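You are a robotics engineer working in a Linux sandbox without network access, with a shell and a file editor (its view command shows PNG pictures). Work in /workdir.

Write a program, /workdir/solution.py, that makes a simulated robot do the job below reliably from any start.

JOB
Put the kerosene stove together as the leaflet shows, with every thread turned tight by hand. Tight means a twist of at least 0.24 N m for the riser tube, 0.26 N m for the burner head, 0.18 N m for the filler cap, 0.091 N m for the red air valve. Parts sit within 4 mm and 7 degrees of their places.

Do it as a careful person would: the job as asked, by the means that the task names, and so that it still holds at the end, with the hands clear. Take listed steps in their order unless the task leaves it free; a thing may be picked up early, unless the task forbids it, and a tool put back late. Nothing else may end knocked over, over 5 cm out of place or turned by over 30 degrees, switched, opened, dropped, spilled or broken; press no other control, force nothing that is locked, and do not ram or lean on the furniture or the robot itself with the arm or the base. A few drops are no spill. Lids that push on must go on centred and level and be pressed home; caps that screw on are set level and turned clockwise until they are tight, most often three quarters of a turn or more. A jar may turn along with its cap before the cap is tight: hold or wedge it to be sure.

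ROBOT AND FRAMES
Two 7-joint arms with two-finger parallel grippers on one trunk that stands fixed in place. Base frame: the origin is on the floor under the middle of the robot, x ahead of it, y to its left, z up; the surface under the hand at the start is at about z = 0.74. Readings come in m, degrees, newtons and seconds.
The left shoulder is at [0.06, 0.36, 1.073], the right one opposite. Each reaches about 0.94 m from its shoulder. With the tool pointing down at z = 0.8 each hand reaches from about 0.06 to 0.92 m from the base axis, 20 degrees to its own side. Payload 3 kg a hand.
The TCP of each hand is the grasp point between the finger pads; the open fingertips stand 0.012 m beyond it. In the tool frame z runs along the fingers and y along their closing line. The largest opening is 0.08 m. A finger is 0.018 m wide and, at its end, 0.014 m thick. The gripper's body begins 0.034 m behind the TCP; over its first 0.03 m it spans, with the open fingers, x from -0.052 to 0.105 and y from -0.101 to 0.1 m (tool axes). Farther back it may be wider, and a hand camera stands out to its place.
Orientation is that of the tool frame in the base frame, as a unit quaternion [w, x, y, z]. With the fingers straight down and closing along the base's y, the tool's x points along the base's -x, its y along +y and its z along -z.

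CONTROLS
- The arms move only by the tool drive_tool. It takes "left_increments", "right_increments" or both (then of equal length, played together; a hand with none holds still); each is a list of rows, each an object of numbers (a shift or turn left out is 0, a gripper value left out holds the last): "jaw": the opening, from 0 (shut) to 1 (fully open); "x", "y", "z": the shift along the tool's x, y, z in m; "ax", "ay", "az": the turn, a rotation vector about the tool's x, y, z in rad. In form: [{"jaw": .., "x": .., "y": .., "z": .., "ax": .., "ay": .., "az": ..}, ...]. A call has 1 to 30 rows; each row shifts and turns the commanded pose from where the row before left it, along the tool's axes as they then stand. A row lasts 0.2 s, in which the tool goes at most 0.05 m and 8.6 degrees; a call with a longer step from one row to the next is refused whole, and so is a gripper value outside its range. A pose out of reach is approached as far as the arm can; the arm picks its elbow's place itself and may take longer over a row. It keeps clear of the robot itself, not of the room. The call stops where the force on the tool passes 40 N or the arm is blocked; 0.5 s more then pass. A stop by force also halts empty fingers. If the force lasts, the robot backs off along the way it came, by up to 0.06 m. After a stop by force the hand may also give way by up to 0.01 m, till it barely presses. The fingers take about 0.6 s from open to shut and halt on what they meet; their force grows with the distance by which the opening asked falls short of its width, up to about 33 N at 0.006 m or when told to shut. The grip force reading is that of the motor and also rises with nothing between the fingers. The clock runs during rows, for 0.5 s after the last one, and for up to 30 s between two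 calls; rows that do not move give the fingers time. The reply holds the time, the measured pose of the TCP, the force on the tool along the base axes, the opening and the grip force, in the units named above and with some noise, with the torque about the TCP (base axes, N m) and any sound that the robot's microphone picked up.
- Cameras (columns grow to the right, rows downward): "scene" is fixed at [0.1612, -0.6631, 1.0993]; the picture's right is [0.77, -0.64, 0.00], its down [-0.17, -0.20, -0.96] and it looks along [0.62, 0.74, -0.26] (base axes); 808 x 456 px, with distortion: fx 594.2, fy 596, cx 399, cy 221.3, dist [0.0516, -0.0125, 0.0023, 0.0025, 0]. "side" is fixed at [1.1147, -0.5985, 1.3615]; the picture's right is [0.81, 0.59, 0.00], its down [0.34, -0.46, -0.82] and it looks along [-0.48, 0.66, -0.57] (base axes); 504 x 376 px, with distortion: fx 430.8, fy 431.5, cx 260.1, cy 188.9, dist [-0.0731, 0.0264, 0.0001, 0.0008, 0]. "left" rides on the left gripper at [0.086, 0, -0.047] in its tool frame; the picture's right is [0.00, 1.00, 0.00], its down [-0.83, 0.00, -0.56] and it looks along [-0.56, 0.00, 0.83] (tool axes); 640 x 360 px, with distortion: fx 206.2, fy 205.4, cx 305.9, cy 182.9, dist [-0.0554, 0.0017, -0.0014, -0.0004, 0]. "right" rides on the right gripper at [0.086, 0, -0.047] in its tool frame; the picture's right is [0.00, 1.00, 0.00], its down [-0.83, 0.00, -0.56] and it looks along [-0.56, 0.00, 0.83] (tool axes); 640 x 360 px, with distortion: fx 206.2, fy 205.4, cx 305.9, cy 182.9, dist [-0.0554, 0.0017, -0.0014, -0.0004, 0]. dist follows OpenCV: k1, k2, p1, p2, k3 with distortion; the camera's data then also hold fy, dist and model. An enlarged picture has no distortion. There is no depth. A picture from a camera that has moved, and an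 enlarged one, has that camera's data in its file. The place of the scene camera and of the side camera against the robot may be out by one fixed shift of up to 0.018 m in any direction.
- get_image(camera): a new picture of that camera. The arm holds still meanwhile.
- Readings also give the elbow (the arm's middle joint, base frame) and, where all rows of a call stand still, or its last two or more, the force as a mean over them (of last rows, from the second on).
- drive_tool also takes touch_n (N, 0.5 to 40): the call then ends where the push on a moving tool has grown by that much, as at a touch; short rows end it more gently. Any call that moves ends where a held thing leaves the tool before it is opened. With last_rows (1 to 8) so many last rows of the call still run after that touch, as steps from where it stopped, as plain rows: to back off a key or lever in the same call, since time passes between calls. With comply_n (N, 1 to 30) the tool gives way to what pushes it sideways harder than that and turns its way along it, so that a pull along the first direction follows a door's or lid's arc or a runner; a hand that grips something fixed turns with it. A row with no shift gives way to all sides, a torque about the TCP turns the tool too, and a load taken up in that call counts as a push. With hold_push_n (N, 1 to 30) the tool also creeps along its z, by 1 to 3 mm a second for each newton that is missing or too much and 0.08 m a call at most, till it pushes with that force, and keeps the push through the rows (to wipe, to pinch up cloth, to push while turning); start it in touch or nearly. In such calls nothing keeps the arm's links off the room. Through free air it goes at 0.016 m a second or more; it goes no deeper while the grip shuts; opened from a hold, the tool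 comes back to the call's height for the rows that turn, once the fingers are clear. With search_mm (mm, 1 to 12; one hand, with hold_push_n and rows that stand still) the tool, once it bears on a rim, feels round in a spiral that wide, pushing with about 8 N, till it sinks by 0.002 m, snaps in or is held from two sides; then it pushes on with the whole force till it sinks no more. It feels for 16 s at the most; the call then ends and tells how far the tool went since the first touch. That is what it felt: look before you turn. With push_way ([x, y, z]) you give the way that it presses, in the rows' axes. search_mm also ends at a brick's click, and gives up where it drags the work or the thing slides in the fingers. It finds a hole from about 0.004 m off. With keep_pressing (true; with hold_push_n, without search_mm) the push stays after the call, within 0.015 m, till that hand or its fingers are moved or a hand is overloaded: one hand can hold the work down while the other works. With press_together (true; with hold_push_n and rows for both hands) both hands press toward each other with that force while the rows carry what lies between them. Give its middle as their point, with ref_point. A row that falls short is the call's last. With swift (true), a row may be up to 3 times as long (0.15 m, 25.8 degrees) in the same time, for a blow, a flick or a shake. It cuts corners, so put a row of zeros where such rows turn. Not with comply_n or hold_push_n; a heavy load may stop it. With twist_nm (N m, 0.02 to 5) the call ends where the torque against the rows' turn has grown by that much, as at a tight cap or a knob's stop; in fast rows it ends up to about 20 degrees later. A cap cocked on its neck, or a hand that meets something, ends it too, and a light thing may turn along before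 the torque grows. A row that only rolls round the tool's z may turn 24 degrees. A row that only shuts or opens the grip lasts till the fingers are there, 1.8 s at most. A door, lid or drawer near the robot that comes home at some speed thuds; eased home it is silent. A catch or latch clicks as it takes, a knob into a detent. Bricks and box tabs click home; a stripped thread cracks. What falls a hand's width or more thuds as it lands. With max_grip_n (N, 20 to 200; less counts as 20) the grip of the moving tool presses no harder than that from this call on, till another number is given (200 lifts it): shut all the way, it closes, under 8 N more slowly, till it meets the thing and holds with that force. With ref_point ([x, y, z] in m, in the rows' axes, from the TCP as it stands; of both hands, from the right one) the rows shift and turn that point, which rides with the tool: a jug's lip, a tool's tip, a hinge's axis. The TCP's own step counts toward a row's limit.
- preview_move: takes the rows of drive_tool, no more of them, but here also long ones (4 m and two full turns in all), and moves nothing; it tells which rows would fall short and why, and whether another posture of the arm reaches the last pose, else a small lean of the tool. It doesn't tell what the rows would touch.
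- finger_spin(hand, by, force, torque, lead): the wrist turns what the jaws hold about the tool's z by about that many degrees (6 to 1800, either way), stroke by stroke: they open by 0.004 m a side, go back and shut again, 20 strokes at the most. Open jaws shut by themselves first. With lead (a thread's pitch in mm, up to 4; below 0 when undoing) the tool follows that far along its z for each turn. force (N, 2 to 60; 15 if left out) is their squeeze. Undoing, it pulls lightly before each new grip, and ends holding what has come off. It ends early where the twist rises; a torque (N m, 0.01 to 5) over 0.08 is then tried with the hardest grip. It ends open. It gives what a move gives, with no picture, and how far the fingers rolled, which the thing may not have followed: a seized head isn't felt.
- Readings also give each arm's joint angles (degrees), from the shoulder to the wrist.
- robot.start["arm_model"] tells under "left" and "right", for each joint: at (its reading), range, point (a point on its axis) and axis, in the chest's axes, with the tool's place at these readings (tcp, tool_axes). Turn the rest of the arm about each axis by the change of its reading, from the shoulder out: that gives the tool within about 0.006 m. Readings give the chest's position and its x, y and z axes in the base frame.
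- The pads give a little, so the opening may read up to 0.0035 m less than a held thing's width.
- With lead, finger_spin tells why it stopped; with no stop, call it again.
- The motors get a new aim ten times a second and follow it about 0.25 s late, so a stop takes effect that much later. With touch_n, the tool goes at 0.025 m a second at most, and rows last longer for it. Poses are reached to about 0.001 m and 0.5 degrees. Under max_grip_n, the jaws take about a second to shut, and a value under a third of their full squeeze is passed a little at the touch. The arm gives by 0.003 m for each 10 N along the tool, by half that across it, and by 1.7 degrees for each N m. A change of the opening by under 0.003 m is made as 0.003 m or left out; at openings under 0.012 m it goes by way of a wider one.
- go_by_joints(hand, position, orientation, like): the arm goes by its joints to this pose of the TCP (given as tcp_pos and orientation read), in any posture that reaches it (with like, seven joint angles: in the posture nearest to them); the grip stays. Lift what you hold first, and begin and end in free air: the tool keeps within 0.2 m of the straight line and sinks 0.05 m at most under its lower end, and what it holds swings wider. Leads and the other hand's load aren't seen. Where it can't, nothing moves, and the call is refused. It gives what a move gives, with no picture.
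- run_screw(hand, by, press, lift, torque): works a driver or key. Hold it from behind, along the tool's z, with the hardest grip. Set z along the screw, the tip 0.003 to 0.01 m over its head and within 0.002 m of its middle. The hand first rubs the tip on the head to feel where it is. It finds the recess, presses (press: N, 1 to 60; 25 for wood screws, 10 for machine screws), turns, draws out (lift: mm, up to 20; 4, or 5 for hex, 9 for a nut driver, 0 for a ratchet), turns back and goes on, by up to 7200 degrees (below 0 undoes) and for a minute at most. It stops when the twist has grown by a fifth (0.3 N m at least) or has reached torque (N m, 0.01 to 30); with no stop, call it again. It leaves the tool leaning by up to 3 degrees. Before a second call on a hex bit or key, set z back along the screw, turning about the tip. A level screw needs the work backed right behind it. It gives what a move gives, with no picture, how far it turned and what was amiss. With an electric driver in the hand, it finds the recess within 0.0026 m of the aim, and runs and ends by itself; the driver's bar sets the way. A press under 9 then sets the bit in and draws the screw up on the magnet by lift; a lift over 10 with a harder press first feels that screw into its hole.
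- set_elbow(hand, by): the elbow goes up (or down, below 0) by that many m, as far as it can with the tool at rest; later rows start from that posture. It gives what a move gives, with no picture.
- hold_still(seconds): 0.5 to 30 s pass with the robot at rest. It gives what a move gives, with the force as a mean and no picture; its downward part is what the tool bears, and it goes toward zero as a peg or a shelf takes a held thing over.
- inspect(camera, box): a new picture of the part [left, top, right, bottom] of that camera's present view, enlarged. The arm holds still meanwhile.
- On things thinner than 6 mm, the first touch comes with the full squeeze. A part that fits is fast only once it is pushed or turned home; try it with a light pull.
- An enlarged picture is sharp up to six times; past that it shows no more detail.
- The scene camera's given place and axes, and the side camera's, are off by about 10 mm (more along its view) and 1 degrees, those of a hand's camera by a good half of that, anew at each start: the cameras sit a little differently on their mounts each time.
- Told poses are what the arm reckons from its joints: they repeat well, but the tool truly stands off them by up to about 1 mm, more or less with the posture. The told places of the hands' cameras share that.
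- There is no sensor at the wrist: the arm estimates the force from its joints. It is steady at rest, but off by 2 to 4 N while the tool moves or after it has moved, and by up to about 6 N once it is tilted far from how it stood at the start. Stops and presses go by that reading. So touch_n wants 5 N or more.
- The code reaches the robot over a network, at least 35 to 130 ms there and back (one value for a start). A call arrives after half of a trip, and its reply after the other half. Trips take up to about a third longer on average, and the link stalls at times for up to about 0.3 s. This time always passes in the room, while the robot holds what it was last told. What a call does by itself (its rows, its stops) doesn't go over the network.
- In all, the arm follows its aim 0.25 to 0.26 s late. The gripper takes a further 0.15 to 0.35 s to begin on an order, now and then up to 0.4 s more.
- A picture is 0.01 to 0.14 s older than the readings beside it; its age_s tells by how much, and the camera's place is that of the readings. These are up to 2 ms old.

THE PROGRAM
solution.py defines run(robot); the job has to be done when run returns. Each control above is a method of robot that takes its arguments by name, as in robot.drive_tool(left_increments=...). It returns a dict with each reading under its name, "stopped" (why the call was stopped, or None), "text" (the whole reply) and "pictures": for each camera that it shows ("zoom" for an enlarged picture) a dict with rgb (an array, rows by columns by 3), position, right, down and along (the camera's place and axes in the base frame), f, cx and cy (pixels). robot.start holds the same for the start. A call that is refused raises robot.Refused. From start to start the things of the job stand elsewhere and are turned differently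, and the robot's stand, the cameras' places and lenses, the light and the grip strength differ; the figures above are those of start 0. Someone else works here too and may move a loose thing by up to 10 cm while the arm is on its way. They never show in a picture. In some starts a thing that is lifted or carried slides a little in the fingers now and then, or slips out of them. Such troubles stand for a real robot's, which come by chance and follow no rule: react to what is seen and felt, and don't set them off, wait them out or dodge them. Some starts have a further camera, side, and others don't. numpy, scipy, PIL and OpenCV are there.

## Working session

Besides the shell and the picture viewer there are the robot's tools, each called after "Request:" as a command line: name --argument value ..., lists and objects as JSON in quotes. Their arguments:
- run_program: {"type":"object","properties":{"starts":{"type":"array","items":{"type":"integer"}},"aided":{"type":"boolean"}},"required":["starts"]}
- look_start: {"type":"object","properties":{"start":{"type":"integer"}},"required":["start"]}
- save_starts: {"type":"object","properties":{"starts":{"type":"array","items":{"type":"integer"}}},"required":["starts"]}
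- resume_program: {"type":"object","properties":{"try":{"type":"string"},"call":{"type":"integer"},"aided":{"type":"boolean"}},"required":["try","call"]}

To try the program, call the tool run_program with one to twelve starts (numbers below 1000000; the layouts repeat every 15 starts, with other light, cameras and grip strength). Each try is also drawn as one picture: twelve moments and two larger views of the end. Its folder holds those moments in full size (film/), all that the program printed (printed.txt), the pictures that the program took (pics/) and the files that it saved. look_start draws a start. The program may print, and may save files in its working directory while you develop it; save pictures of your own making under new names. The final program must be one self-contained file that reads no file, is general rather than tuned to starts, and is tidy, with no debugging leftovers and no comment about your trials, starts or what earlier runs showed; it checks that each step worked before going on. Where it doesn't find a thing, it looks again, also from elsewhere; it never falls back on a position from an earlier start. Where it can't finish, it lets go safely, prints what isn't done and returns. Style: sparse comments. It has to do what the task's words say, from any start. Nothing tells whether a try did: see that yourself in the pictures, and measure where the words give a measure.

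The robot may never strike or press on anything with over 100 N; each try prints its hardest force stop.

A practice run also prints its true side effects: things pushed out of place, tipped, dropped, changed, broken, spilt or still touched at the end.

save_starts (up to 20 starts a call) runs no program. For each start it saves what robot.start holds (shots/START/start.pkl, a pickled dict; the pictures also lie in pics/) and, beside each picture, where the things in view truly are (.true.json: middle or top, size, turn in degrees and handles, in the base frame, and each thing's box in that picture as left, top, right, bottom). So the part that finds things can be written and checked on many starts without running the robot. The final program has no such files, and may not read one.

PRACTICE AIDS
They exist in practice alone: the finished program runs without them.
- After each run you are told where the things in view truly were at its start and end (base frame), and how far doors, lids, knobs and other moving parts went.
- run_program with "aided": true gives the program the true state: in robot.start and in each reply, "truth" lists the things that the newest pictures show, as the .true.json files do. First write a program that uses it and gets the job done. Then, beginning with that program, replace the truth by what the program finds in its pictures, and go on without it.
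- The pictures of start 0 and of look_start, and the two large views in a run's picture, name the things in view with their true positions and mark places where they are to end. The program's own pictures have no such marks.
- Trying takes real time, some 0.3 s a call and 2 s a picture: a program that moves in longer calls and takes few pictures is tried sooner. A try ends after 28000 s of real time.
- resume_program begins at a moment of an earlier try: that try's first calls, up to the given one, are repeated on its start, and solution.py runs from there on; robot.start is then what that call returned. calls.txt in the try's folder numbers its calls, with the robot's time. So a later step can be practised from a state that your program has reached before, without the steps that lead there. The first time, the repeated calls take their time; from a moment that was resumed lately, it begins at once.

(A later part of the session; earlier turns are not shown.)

```bash
cd /workdir; ls; wc -l src/*.py dev/*.py tools/*
```

```text
dev
pics
runs
shots
solution.py
src
start0
tools
view
   270 src/a_geom.py
    97 src/b_models.py
   267 src/c_vision.py
    98 src/e_kin.py
   130 src/f_arm.py
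   194 src/g_world.py
   224 src/h_plan.py
   243 src/i_cell.py
   210 src/j_order.py
   203 src/k_job.py
    38 dev/colors.py
    22 dev/e1.py
    45 dev/e2.py
    42 dev/e3.py
    35 dev/e4.py
    21 dev/e5.py
    22 dev/e6.py
    22 dev/labels.py
    15 dev/m_arm.py
    33 dev/m_cal.py
    20 dev/m_fing.py
    10 dev/m_hand.py
    62 dev/m_parts.py
    38 dev/m_tank.py
    29 dev/offline.py
    25 dev/rec.py
     5 dev/t_grasp.py
    43 dev/t_job.py
    10 dev/t_leaf.py
    13 dev/t_map.py
    13 dev/t_plan0.py
    14 dev/t_plan1.py
    15 dev/t_plan2.py
    37 dev/t_survey.py
     7 dev/v1.py
    67 dev/x_base.py
     3 tools/build.sh
    72 tools/lib.py
    14 tools/montage.py
     5 tools/par.sh
     7 tools/show.py
     2 tools/sub.py
  2742 total
```

```bash
cd /workdir; cat src/a_geom.py src/b_models.py
```

```text
"""Assembles the kerosene stove in the order of its leaflet.

Every part has a 3-D model. The hand cameras are calibrated on the fingers, parts are found by
colour and measured by fitting their models to the edges in enlarged pictures. Grasps and paths
are chosen with a model of the arms and of the things on the table.
"""
import collections
import contextlib
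import functools
import itertools

import cv2
import numpy as np
from scipy.spatial import ConvexHull, cKDTree
from scipy.spatial.transform import Rotation

MM = 1e-3
DEG = np.pi / 180
EX, EY, EZ = np.eye(3)
EYE = np.eye(4)


# ---------------------------------------------------------------- poses

def norm(v):
    return np.linalg.norm(v, axis=-1)


def unit(v):
    v = np.asarray(v, float)
    return v / np.maximum(norm(v), 1e-12)[..., None]


def rot(vector):
    return cv2.Rodrigues(np.asarray(vector, float))[0]


def rotvec(R):
    return Rotation.from_matrix(R).as_rotvec()


def pose(p=(0, 0, 0), R=None):
    T = np.eye(4)
    T[:3, 3] = p
    if R is not None:
        T[:3, :3] = R
    return T


inv = np.linalg.inv


def apply(T, points):
    return np.asarray(points) @ T[:3, :3].T + T[:3, 3]


def shifted(T, by):
    T = np.array(T)
    T[..., :3, 3] += by
    return T


def turned(T, vector, about):
    R = rot(vector)
    return pose(about + R @ (T[:3, 3] - about), R @ T[:3, :3])


def between(start, goal, count, about=np.zeros(3)):
    """Poses from start to goal in so many steps. The point `about` goes straight."""
    w = rotvec(start[:3, :3].T @ goal[:3, :3])
    a, b = apply(start, about), apply(goal, about)
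    return np.array([pose(a + (b - a) * s, start[:3, :3] @ rot(w * s)) for s in np.linspace(0, 1, count + 1)]) @ pose(-about)


def spin(angle):
    return pose(R=rot(EZ * angle))


def lift(z):
    return pose(EZ * z)


def angle_between(a, b):
    return np.arctan2(norm(np.cross(a, b)), np.dot(a, b))


def swing(a, b):
    """The least rotation that takes direction a to b, as a vector."""
    axis = np.cross(a, b)
    if norm(axis) < 1e-9:
        axis = np.cross(a, [0.36, 0.48, 0.8])
    return unit(axis) * angle_between(a, b)


def heading(v):
    return np.arctan2(v[1], v[0])


def bearing(angle):
    return np.array([np.cos(angle), np.sin(angle), 0.0])


def wrap(angle, period=2 * np.pi):
    return (angle + period / 2) % period - period / 2


# ---------------------------------------------------------------- shapes

class Lathe:
    """Solid of revolution. The profile (r, z in mm) runs outward, up and inward again."""

    def __init__(self, paint, profile, T=EYE):
        self.paint, self.T = paint, T
        self.a = np.array(profile, float) * MM
        self.b = np.roll(self.a, -1, 0)
        step = self.b - self.a
        self.length = norm(step)
        self.n = unit(step[:, ::-1] * [1, -1])
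        self.real = self.a[:, 0] + self.b[:, 0] > 0
        z = self.a[:, 1]
        self.centre = apply(T, EZ * (z.min() + z.max()) / 2)
        self.radius = np.hypot(self.a[:, 0].max(), np.ptp(z) / 2)
        self.corners = apply(T, np.concatenate([revolve(self.a, np.full(len(z), k * np.pi / 2)) for k in range(4)]))

    def edges(self, eye, step):
        """Points, tangents and outward directions of the creases and outlines that face the eye."""
        eye = apply(inv(self.T), eye)
        count = np.where(self.a[:, 0] > 0, np.clip(self.a[:, 0] * 2 * np.pi / step, 12, 160), 0).astype(int)
        i = np.repeat(np.arange(len(count)), count)
        phi = np.concatenate([np.arange(n) * 2 * np.pi / max(n, 1) for n in count])
        points, before, after = (revolve(v, phi) for v in (self.a[i], self.n[i - 1], self.n[i]))
        front = [((eye - points) * n).sum(1) > 0 for n in (before, after)]
        sharp = (before * after).sum(1) < np.cos(24 * DEG)
        keep = (front[0] != front[1]) | (front[0] & sharp)
        rims = points, revolve(np.array([[1.0, 0.0]]), phi + np.pi / 2), unit(before + after), keep

        j = np.flatnonzero(self.real & (np.abs(self.n[:, 0]) > 0.05))
        count = np.clip(np.round(self.length[j] / step), 1, 60).astype(int)
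        along = np.concatenate([(np.arange(n) + 0.5) / n for n in count])[:, None]
        j = np.repeat(j, count)
        a, n, d = self.a[j], self.n[j], (self.b - self.a)[j]
        cos = (n[:, 0] * a[:, 0] - n[:, 1] * (eye[2] - a[:, 1])) / (n[:, 0] * max(norm(eye[:2]), 1e-9))
        sides = []
        for sign in (-1, 1):
            phi = heading(eye) + sign * np.arccos(np.clip(cos, -1, 1))
            sides.append((revolve(a + along * d, phi), unit(revolve(d, phi)), revolve(n, phi), np.abs(cos) < 1))
        points, tangents, outward, keep = map(np.concatenate, zip(rims, *sides))
        R = self.T[:3, :3]
        return apply(self.T, points), tangents @ R.T, outward @ R.T, keep

    def hit(self, origins, rays):
        """Distance along each ray to the surface, infinite where it misses."""
        o, d = apply(inv(self.T), origins), rays @ self.T[:3, :3]
        a, span = self.a[self.real], (self.b - self.a)[self.real]
        dz = np.where(np.abs(span[:, 1]) < 2e-6, 2e-6, span[:, 1])
        slope, z = span[:, 0] / dz, o[:, 2:] - a[:, 1]
        r, dr = a[:, 0] + slope * z, slope * d[:, 2:]
        A = (d[:, :2] ** 2).sum(1)[:, None] - dr ** 2
        B = (o[:, :2] * d[:, :2]).sum(1)[:, None] - r * dr
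        C = (o[:, :2] ** 2).sum(1)[:, None] - r ** 2
        best = np.full(len(o), np.inf)
        with np.errstate(all='ignore'):
            root = np.sqrt(B * B - A * C)
            for t in ((-B - root) / A, (-B + root) / A):
                part = (z + t * d[:, 2:]) / dz
                best = np.minimum(best, np.where((t > 0) & (part >= 0) & (part <= 1), t, np.inf).min(1))
        return best

    def cloud(self, step):
        out = []
        for a, b, length in zip(self.a[self.real], self.b[self.real], self.length[self.real]):
            for p in np.linspace(a, b, int(length / step) + 1, endpoint=False):
                out.append(revolve(p[None], np.linspace(0, 2 * np.pi, int(p[0] * 2 * np.pi / step) + 4)[:-1]))
        return apply(self.T, np.concatenate(out))


def revolve(rz, phi):
    return np.stack([rz[:, 0] * np.cos(phi), rz[:, 0] * np.sin(phi), rz[:, 1] + 0 * phi], 1)


class Convex:
    """Convex solid round some corners (mm)."""

    def __init__(self, paint, corners, T=EYE):
        self.paint = paint
        self.corners = apply(T, np.array(corners, float) * MM)
        self.hull = ConvexHull(self.corners)
        self.planes = self.hull.equations
        self.creases = sorted((*sorted(np.delete(self.hull.simplices[i], k)), i, j)
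                              for i, row in enumerate(self.hull.neighbors) for k, j in enumerate(row)
                              if i < j and self.planes[i, :3] @ self.planes[j, :3] < 0.99)
        self.centre = self.corners.mean(0)
        self.radius = norm(self.corners - self.centre).max()

    def edges(self, eye, step):
        p, q, i, j = np.array(self.creases).T
        count = np.clip(np.round(norm(self.corners[q] - self.corners[p]) / step), 1, 60).astype(int)
        along = np.concatenate([(np.arange(n) + 0.5) / n for n in count])[:, None]
        p, q, i, j = (np.repeat(v, count) for v in (p, q, i, j))
        d = self.corners[q] - self.corners[p]
        front = self.planes[:, :3] @ eye + self.planes[:, 3] > 0
        return self.corners[p] + along * d, unit(d), unit(self.planes[i, :3] + self.planes[j, :3]), front[i] | front[j]

    def hit(self, origins, rays):
        rate, height = rays @ self.planes[:, :3].T, origins @ self.planes[:, :3].T + self.planes[:, 3]
        t = -height / np.where(np.abs(rate) < 1e-12, 1e-12, rate)
        enter, leave = np.where(rate < 0, t, -np.inf).max(1), np.where(rate >= 0, t, np.inf).min(1)
        return np.where((enter < leave) & (leave > 0), np.maximum(enter, 0), np.inf)

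    def cloud(self, step):
        out = []
        for triangle in self.corners[self.hull.simplices]:
            n = int(norm(triangle - np.roll(triangle, 1, 0)).max() / step) + 1
            out.append(np.array([(i, j, n - i - j) for i in range(n + 1) for j in range(n + 1 - i)]) / n @ triangle)
        return thin(np.concatenate(out), step * 0.7)


def block(paint, xs, ys, zs, T=EYE):
    return Convex(paint, list(itertools.product(xs, ys, zs)), T)


def thin(points, step):
    return points[np.unique(np.round(points / step).astype(int), axis=0, return_index=True)[1]]


class Model:
    """A rigid thing. Its origin is the middle of its foot and its z is its axis. `folds` is 0 for a round thing."""

    def __init__(self, *solids, folds=0):
        self.solids, self.folds = solids, folds
        self.corners = np.concatenate([s.corners for s in solids])
        self.low, self.high = self.corners.min(0), self.corners.max(0)
        self.centre = (self.low + self.high) / 2 * ([1, 1, 1] if folds == 1 else EZ)
        self.radius = norm(self.corners - self.centre).max()

    def edges(self, eye, step):
        return map(np.concatenate, zip(*(s.edges(eye, step) for s in self.solids)))

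    def hit(self, origins, rays):
        """For each ray the distance to the model and the number of the solid that it meets."""
        origins = np.broadcast_to(origins, rays.shape)
        distance, which = np.full(len(rays), np.inf), np.full(len(rays), -1)
        some = np.flatnonzero(norm(np.cross(self.centre - origins, rays)) < 1.1 * self.radius)
        for k, solid in enumerate(self.solids if len(some) else ()):
            near = some[norm(np.cross(solid.centre - origins[some], rays[some])) < solid.radius]
            if len(near):
                t = solid.hit(origins[near], rays[near])
                closer = t < distance[near]
                distance[near[closer]], which[near[closer]] = t[closer], k
        return distance, which

    def cloud(self):
        step = float(np.clip(self.radius / 20, 2.5 * MM, 9 * MM))
        return thin(np.concatenate([s.cloud(step) for s in self.solids]), 0.7 * step)

    def tipping(self):
        """The tilt at which it topples from its foot."""
        return np.arctan2(norm(self.corners[self.corners[:, 2] < 0.1 * MM, :2]).max(), self.cloud[:, 2].mean())

    def rests(self):
        """The poses in which it can lie on a level top, upright first."""
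        hull, weight, out = ConvexHull(self.corners[:, 1:]), self.cloud.mean(0)[1:], [EYE]
        for ends, (ny, nz, offset) in zip(hull.points[hull.simplices], hull.equations):
            along = (ends - weight) @ [nz, -ny]
            if ny < 1e-6 and nz > -0.9 and np.ptp(along) > 0.3 * self.radius and along.min() < 2 * MM and along.max() > -2 * MM:
                out.append(pose(-offset * EZ, rot(EX * np.arccos(np.clip(-nz, -1, 1)))))
        return out


# ---------------------------------------------------------------- the stove and the hand (mm)

TABLE = 0.74
SOCKETS = [pose(bearing(a * DEG) * 88.2 * MM) @ lift(75.6 * MM) for a in (30, 150, 270)]
NECK = pose(bearing(210 * DEG) * 54.2 * MM) @ lift(100.7 * MM)
PUMP = spin(330 * DEG) @ pose([83.4 * MM, 0, 111.1 * MM], rot(EY * 40 * DEG))
BOSS = lift(88.8 * MM)


def mouth(outer, inner, depth):
    return [(outer, -0.6), (outer - 0.6, 0), (inner, 0), (inner, -depth), (0, -depth)]


def capped(radius, height, bevel):
    return [(radius, height - bevel), (radius - bevel, height)]


TANK = Model(
    Lathe('brass', [(0, 14), (75, 14), (77.7, 14.7), (79.3, 16.4), (79.9, 19), (79.9, 58.2), (79.2, 60.9), (77.4, 63.2),
                    (74.9, 64.9), (68, 69), (60, 72.8), (45, 76.6), (30, 79.6), (13, 81.3), (0, 81.5)]),
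    Lathe('brass', [(0, -10), (14, -10), (14, 0), (4.55, 0), *capped(4.55, 10.9, 0.9), (0, 10.9)], BOSS),
    Lathe('brass', [(0, -35), (11.45, -35), *mouth(11.45, 7.66, 22)], NECK),
    Lathe('brass', [(0, -60), (10.4, -60), *mouth(10.4, 7.25, 38)], PUMP),
    *(Lathe('brass', [(0, -75.6), (9.6, -75.6), (9.6, -71.6), (8.45, -66.6), *mouth(8.45, 4.72, 28)], T) for T in SOCKETS),
    folds=1)
STRAINER = Model(
    Lathe('black', [(0, 0), (7.05, 0), (7.05, 14), (0, 14)]),
    Lathe('grey', [(0, 14), (10.5, 14), (10.5, 23), (7.5, 23), (7.5, 22.9), (0, 22.9)]))
FILLER_CAP = Model(
    Lathe('brass', [(12, 0), (16.35, 0), *capped(16.35, 24, 1.5), (2.35, 24), *capped(2.35, 32, 0.7), (0, 32), (0, 20), (12, 20)]))
VALVE = Model(
    Lathe('red', [(2.8, 0), (5.8, 0), (5.8, 9), (2.8, 9)]),
    *(Convex('red', [(x, y, z) for y in (-1.75, 1.75) for x, z in ((4, 0.4), (13.8, 8.8), (13.9, 13), (9.1, 15.7), (4, 6.6))],
             spin(a)) for a in (0, np.pi)),
    folds=2)
PLUNGER = Model(
    Lathe('brown', [(0, 0), (5.3, 0), (6.85, 1.5), (6.85, 32), (0, 32)]),
    Lathe('brass', [(0, 32), (12, 32), (12, 40.1), (2.45, 40.1), (2.45, 50), (0, 50)]),
    Lathe('black', [(0, 50), (6.5, 50), (9.45, 52.2), (9.45, 61.8), (7, 65.1), (0, 65.1)]))
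RISER = Model(
    Lathe('brass', [(5.1, 0), (12.2, 0), (12.9, 0.7), (12.9, 14.4), (12.3, 14.8), (12.9, 15.2), (12.9, 26.2), (3.9, 26.2),
                    *capped(3.9, 41.2, 1), (0, 41.2), (0, 14), (5.1, 14)]))
SPIRIT_CUP = Model(Lathe('copper', [(4.6, 0), (25.1, 0), (25.1, 12), (22.5, 12), (22.5, 2.9), (4.6, 2.9)]))
BURNER = Model(
    Lathe('brown', [(4.5, 0), (9.3, 0), (9.3, 30), (29.1, 30), (29.1, 33), (23.55, 33), *capped(23.55, 44, 1.5), (15.5, 44),
                    *capped(15.5, 50, 1.5), (0, 50), (0, 14), (4.5, 14)]),
    Lathe('brass', [(0, 50), (6.1, 50), *capped(6.1, 60, 1.2), (0, 60)]))
INNER_CAP = Model(Lathe('steel', [(6.8, 0), (10.5, 0), *capped(10.5, 15.1, 1.5), (0, 15.1), (0, 12), (6.8, 12)]))
OUTER_CAP = Model(Lathe('black', [(16.3, 0), (19.7, 0), *capped(19.7, 27, 1.55), (0, 27), (0, 24), (16.3, 24)]))
WIND_GUARD = Model(Lathe('blue', [(25.2, 0), (28.7, 0), *capped(28.7, 33.9, 0.6), (25.2, 33.9)]))
LEG = Model(
    Lathe('steel', [(0, 0), (4.6, 0), (4.6, 146), (7.5, 149.8), (7.5, 153), (2.96, 153), (2.96, 158), (0.9, 162), (0, 162)]))
PAN_RING = Model(
    Lathe('black', [(60.1, 0), (78.1, 0), (78.1, 9.6), (60.1, 9.6)]),
    *(Lathe('black', [(4.3, 0), (12.9, 0), (12.9, 9.5), (4.3, 9.5)], pose(T[:3, 3] * [1, 1, 0])) for T in SOCKETS),
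    *(block('black', (36.5, 76), (-2.9, 2.9), (2.3, 14.6), spin(a * DEG)) for a in (90, 210, 330)),
    folds=3)
SLOTS = [pose([x * MM, 0, 7 * MM]) for x in (-100, -55, -10)]
BLOCK = Model(
    block('wood', (-125, 125), (-30, 30), (0, 26.5)),
    *(Lathe('black', [(0, 26.4), (r, 26.4), (r, 26.6), (0, 26.6)], pose(EX * x * MM)) for x, r in ((35, 7.5), (92, 10.3))),
    folds=1)
LEAFLET = Model(
    Convex('paper', [(x, y, z) for y in (-210, 210) for x, z in ((0, 1.5), (2, 0), (191, 265), (193, 263.5))]),
    Convex('paper', [(x, y, z) for y in (-145, 145) for x, z in ((8, 0), (185, 0), (185, 2), (8, 2))]),
    folds=1)


def fingers(opening):
    """Both fingers in the tool's frame."""
    sections = ([(8.76, -6.57, 0, 9.41), (8.76, 8.42, 0, 9.41), (7.63, 9.55, 0, 9.41)],
                [(8.79, -6.57, 9.41, 14.44), (8.79, 8.42, 9.41, 14.18), (7.66, 9.55, 9.41, 14.18)],
                [(8.87, -6.57, 7.71, 15.4), (10.69, -27, 19.48, 27.21)])
    return Model(*(Convex('black', [(s * x, y, z) for x, z, *ys in section for y in ys for s in (-1, 1)],
                          pose([0.92 * MM, 0, 0.2 * MM]) @ spin(a) @ pose(EY * opening / 2))
                   for section in sections for a in (0, np.pi)), folds=1)


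# boxes round the hand, as x, y and z spans in the tool's frame
PALM = [((-23, 23), (-102, 102), (-60, -34)), ((-32, 32), (-104, 104), (-122, -60)), ((-53, -30), (-22, 22), (-83, -46))]
CAMERA_AND_WRIST = [((72, 107), (-14, 14), (-84, -48)), ((20, 80), (-7, 7), (-104, -64)),
                    ((-27, 27), (30, 98), (-158, -114)), ((-42, 42), (-42, 42), (-290, -114))]


def hand_boxes(opening):
    half = opening / 2 / MM
    finger = [((-9, 9), (half, half + 15), (-6, 12.5)), ((-10, 10), (half + 6, half + 21), (-17, -6)),
              ((-11, 11), (half + 12, half + 28), (-34, -17))]
    return np.array([*finger, *((x, (-y[1], -y[0]), z) for x, y, z in finger), *PALM, *CAMERA_AND_WRIST]) * MM


@functools.lru_cache(8)
def hand_in_view(opening):
    """What of the hand hides things from its own camera."""
    return Model(*fingers(opening).solids, *(block('grey', *b) for b in [*hand_boxes(opening)[[2, 5]] / MM, PALM[0]]))
```

```bash
cd /workdir; cat src/h_plan.py
```

```text
# ---------------------------------------------------------------- choosing grasps and ways

TURNS = np.arange(24) * 15 * DEG
PAD_MIDDLE, PAD_HALF = 3.2 * MM, 7.8 * MM
STAND_OFF = 0.07
BERTHS = np.array([1, 2.5, 4.5, 9, 16, 26]) * MM
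HAND = ((slice(0, 6), 4 * MM, 0), (slice(6, 11), 10 * MM, 2), (slice(11, 13), 14 * MM, 3))  # boxes, spacing of points, berth
MARGINS = np.concatenate([[BERTHS[berth]] * (boxes.stop - boxes.start) for boxes, _, berth in HAND])

Grasp = collections.namedtuple('Grasp', 'cost G width pitch kind')
Transfer = collections.namedtuple('Transfer', 'cost arm grasp source goal pick place', defaults=[None] * 6)
NO_TRANSFER = Transfer(np.inf)


def ajar(width):
    return min(width + 12 * MM, FULL_OPENING)


def backing(T):
    """The way in which the open hand comes to a pose and leaves it."""
    return unit(EZ - T[..., :3, 2])


def over_table(tools, opening):
    """How far the hand is above the table, beyond its margins."""
    boxes, up = hand_boxes(opening), tools[..., 2, :3]
    lowest = up @ boxes.mean(2).T - np.abs(up) @ np.ptp(boxes, axis=2).T / 2
    return tools[..., 2, 3] - TABLE + (lowest - MARGINS).min(-1)


@functools.lru_cache(32)
def hand_points(opening):
    return [np.concatenate([block('grey', *box).cloud(step) for box in hand_boxes(opening)[boxes] / MM]) for boxes, step, _ in HAND]


class Relief:
    """Height maps of the table with what is on it, widened by each of the berths."""
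    CELL, CORNER, SHAPE = 2 * MM, (0.3, -0.9), (500, 900)

    def __init__(self, cloud):
        heights = np.full(self.SHAPE, TABLE, np.float32)
        np.maximum.at(heights.reshape(-1), self.cells(*cloud.T[:2]), cloud[:, 2].astype(np.float32))
        heights = cv2.morphologyEx(heights, cv2.MORPH_CLOSE, np.ones((7, 7), np.uint8))
        self.maps = [cv2.dilate(heights, disc(round(b / self.CELL))).ravel() + np.float32(b) for b in BERTHS]

    def cells(self, x, y):
        i, j = (np.clip(((v - c) / self.CELL).astype(np.int32), 0, n - 1) for v, c, n in zip((x, y), self.CORNER, self.SHAPE))
        return i * self.SHAPE[1] + j

    def gaps(self, poses, points, berths):
        """For each berth and pose, the least height of the points over the map."""
        x, y, z = np.float32(poses[:, :3]).transpose(1, 0, 2) @ np.float32(np.c_[points, np.ones(len(points))].T)
        cells = self.cells(x, y)
        return np.array([(z - self.maps[b][cells]).min(1) for b in berths])

    def hand_gap(self, tools, opening, berth=0):
        return np.min([self.gaps(tools, points, [max(least, berth)])[0]
                       for points, (*_, least) in zip(hand_points(round(opening, 3)), HAND)], 0)

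    def crowding(self, tools, opening):
        """A cost for how near the hand is to things; infinite where it touches."""
        cost = np.zeros(len(tools))
        for points, (*_, least) in zip(hand_points(round(opening, 3)), HAND):
            gaps = self.gaps(tools, points, range(least, least + 3))
            cost += np.where(gaps[0] < 0, np.inf, [0.3, 0.12] @ np.clip(-gaps[1:] / (3 * MM), 0, 1))
        return cost

    def forearm_gap(self, points):
        return (points[..., 2] - self.maps[4][self.cells(points[..., 0], points[..., 1])]).min(-1)


@functools.lru_cache(None)
def grasps(model, grips):
    """Ways to hold a thing, best first. G is the tool's pose in the thing's frame."""
    out = []
    for rank, (low, high, width, *place) in enumerate(grips):
        frame = spin(place[0] * DEG) @ pose([place[1] * MM, place[2] * MM, 0]) if place else EYE
        cloud = apply(inv(frame), model.cloud)
        boxes = hand_boxes(width * MM + 1.6 * MM) + np.r_[[0.5 * MM] * 6, MARGINS[6:]][:, None, None] * [-1, 1]
        line = np.linspace(low, high, int(high - low) * 2) * MM
        most = {TANK: 10, BLOCK: 30, PAN_RING: 40}.get(model, 180)
        for pitch, e, h in itertools.product(np.arange(-most, most + 1, 10) * DEG, np.array([0, 3, -3, 5, -5, 7, -7, 9, -9]) * MM,
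                                             np.arange(high + 8, max(low - 4, high - 32), -1.5) * MM):
            if e and not 25 * DEG < abs(pitch) < 155 * DEG:
                continue
            G = pose([e, 0, h], aimed(0, pitch))
            reach = np.abs((line[:, None] * EZ - G[:3, 3]) @ G[:3, :3]).max(1)
            length = (reach < PAD_HALF).sum() * 0.5
            G = G @ lift(-PAD_MIDDLE)
            if length < min(4, high - low - 0.5):
                continue
            x, y, z = apply(inv(G), cloud).T
            if not any(((x > x0) & (x < x1) & (y > y0) & (y < y1) & (z > z0) & (z < z1)).any() for (x0, x1), (y0, y1), (z0, z1) in boxes):
                cost = (4 / length + 0.5 * (reach.min() / PAD_HALF) ** 2 + abs(pitch) + 25 * abs(e) + 0.3 * rank * (not place)
                        + 3 * abs(h - high * MM))
                out += [Grasp(cost, frame @ spin(a) @ G, width * MM, pitch, (rank, a, pitch)) for a in (0, np.pi)[:1 + bool(place)]]
    return sorted(out, key=lambda g: g.cost)


class Site:
    """Poses of a thing, to be taken from or put at. `way`: the direction in which it leaves them."""

    def __init__(self, poses, relief, way=EZ, costs=0.0):
        self.poses, self.relief, self.way = np.array(poses), relief, way
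        self.costs = costs + np.zeros(len(poses))
        self.rated = {}

    def off_table(self, some):
        """For each grasp and pose, whether the hand points down and clears the table."""
        tools, widths = self.poses @ np.array([g.G for g in some])[:, None], np.array([g.width for g in some])
        out = tools[..., 2, 2] < -0.45
        for width in set(widths):
            out[widths == width] &= over_table(tools[widths == width], ajar(width)) > 0.7 * MM
        return out

    def rate(self, arm, some):
        """For each grasp and pose, the cost of the arm's holding the thing there, and its posture."""
        new = [g for g in some if (arm, id(g)) not in self.rated]
        if new:
            tools = self.poses @ np.array([g.G for g in new])[:, None]
            costs = np.where(self.off_table(new) & arm.chain.may_reach(tools), self.costs, np.inf)
            for g, T, cost in zip(new, tools, costs):
                k = np.flatnonzero(np.isfinite(cost))
                cost[k] += self.relief.crowding(T[k], ajar(g.width))
                for ways in (backing(T), np.tile(self.way, (len(T), 1)))[:1 + (self.way[2] < 0.99)]:
                    for back in (0.025, STAND_OFF):
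                        k = np.flatnonzero(np.isfinite(cost))
                        cost[k[self.relief.hand_gap(shifted(T[k], back * ways[k]), ajar(g.width)) < 0]] = np.inf
            q, free = np.zeros((*costs.shape, 7)), np.isfinite(costs)
            if free.any():
                q[free], ok = arm.chain.solve(tools[free])
                ok &= arm.chain.follow(shifted(tools[free], 0.04 * self.way), q[free], 8)[1]
                ok &= self.relief.forearm_gap(arm.chain.forearm(q[free])) > 0
                costs[free] += np.where(ok, 0.5 * arm.chain.strain(q[free]), np.inf)
            self.rated.update({(arm, id(g)): rating for g, rating in zip(new, zip(costs, q))})
        return [np.array(column) for column in zip(*(self.rated[arm, id(g)] for g in some))]


def spun(thing, T):
    """The poses in which a thing looks just as it does in T."""
    if thing.model.folds:
        return [T]
    return [T @ spin(heading(T[2, :2]) * (abs(T[2, 2]) < 0.95) + a) for a in TURNS]


def shortlist(thing, *sites):
    """Of each kind of grasp that clears the table at the sites, the best one and the shallowest one."""
    kinds, some = collections.defaultdict(list), grasps(thing.model, thing.grips)
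    for site in sites:
        some = list(itertools.compress(some, site.off_table(some).any(1))) if some else []
    for g in some:
        kinds[g.kind].append(g)
    depth = lambda g: g.G[:3, 3] @ g.G[:3, 2] + 4 * MM * g.cost
    return list({id(g): g for kind in kinds.values() for g in (kind[0], min(kind, key=depth))}.values())


def transfers(arms, thing, source, goal=None):
    """For each of the source's poses, the cheapest way to take the thing from there to the goal; NO_TRANSFER if none."""
    best, listed = [NO_TRANSFER] * len(source.poses), shortlist(thing, source, goal or source)
    for arm in arms if listed else ():
        some = list(itertools.compress(listed, np.isfinite(source.rate(arm, listed)[0]).any(1)))
        if some:
            (picks, q_pick), (places, q_place) = source.rate(arm, some), (goal or source).rate(arm, some)
            costs = picks + ([g.cost for g in some] + places.min(1) + thing.doubts(arm, some))[:, None]
            for i, k in enumerate(costs.argmin(0)):
                j = places[k].argmin()
                if costs[k, i] < best[i].cost:
                    best[i] = Transfer(costs[k, i], arm, some[k], source.poses[i], (goal or source).poses[j], q_pick[k, i], q_place[k, j])
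    return best


def cheapest(options):
    """The option of the least cost, or None."""
    return min((o for o in options if o and np.isfinite(o.cost)), key=lambda o: o.cost, default=None)


def room_for(transfer):
    """Points that the hand and the forearm pass in taking a thing."""
    T = transfer.source @ transfer.grasp.G
    points = np.concatenate([apply(T, np.concatenate(hand_points(ajar(transfer.grasp.width)))),
                             transfer.arm.chain.forearm(transfer.pick[None])[0]])
    return underside(np.concatenate([points + backing(T) * back for back in (0, 0.025, STAND_OFF)]))


def underside(points):
    points = points[points[:, 2].argsort()]
    return points[np.unique(np.round(points[:, :2] / (7 * MM)), axis=0, return_index=True)[1]]


def resting(thing, rest, spot, tilt=0.0):
    """Poses in which the thing stands at the spot, or from which it drops into that rest; in pairs that look alike."""
    poses = [rot(EX * tilt) @ rest[:3, :3] @ rot(EZ * (a + (not thing.model.folds) * np.pi / 2)) for a in (0, np.pi)]
    poses = [pose(-R @ thing.model.centre * [1, 1, 0] - EZ * (thing.model.cloud @ R[2]).min(), R) for R in poses]
    return [pose(spot) @ spin(a) @ T for a in TURNS for T in poses]


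def way_gaps(arm, a, b, relief, load, berth):
    """The least gap at each point of the way from posture a to b. `load`: points of what the hand holds."""
    count = int(np.abs((b - a) * [1, 1, 1, 1, 0.5, 0.5, 0.25]).max() / (0.6 * DEG)) + 2
    q = np.linspace(a, b, count)
    tools = arm.chain.forward(q)[0]
    return np.min([relief.hand_gap(tools, arm.opening, berth), relief.gaps(tools, load, [berth])[0],
                   relief.forearm_gap(arm.chain.forearm(q))], 0)


def raised(arm, q, level):
    T = arm.chain.forward(q[None])[0][0]
    inward = unit((arm.chain.shoulder - T[:3, 3]) * [1, 1, 0])
    goals = np.array([shifted(T, EZ * (level - T[2, 3]) + inward * d) for d in (0, 0.02, 0.05, 0.09)])
    found, ok = arm.chain.follow(goals, np.tile(q, (len(goals), 1)))
    return found[ok.argmax()] if ok.any() else q


def route(arm, q, relief, load):
    """Postures that lead to q: up, across and down, no higher than need be."""
    level = arm.chain.forward(np.array([arm.q, q]))[0][:, 2, 3].max()
    for rise in (0, 0.025, 0.05, 0.08, 0.12, 0.17, 0.23, 0.3):
        a, b = (raised(arm, end, level + rise) for end in (arm.q, q))
        legs = (way_gaps(arm, end, top, relief, load, 0) for end, top in ((arm.q, a), (q, b)))
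        if way_gaps(arm, a, b, relief, load, 4).min() > 0 and all(g.min() > min(g[0] - 2 * MM, 0) for g in legs):
            return [a, b, q]
    raise Mishap('there is no free way for the arm')
```

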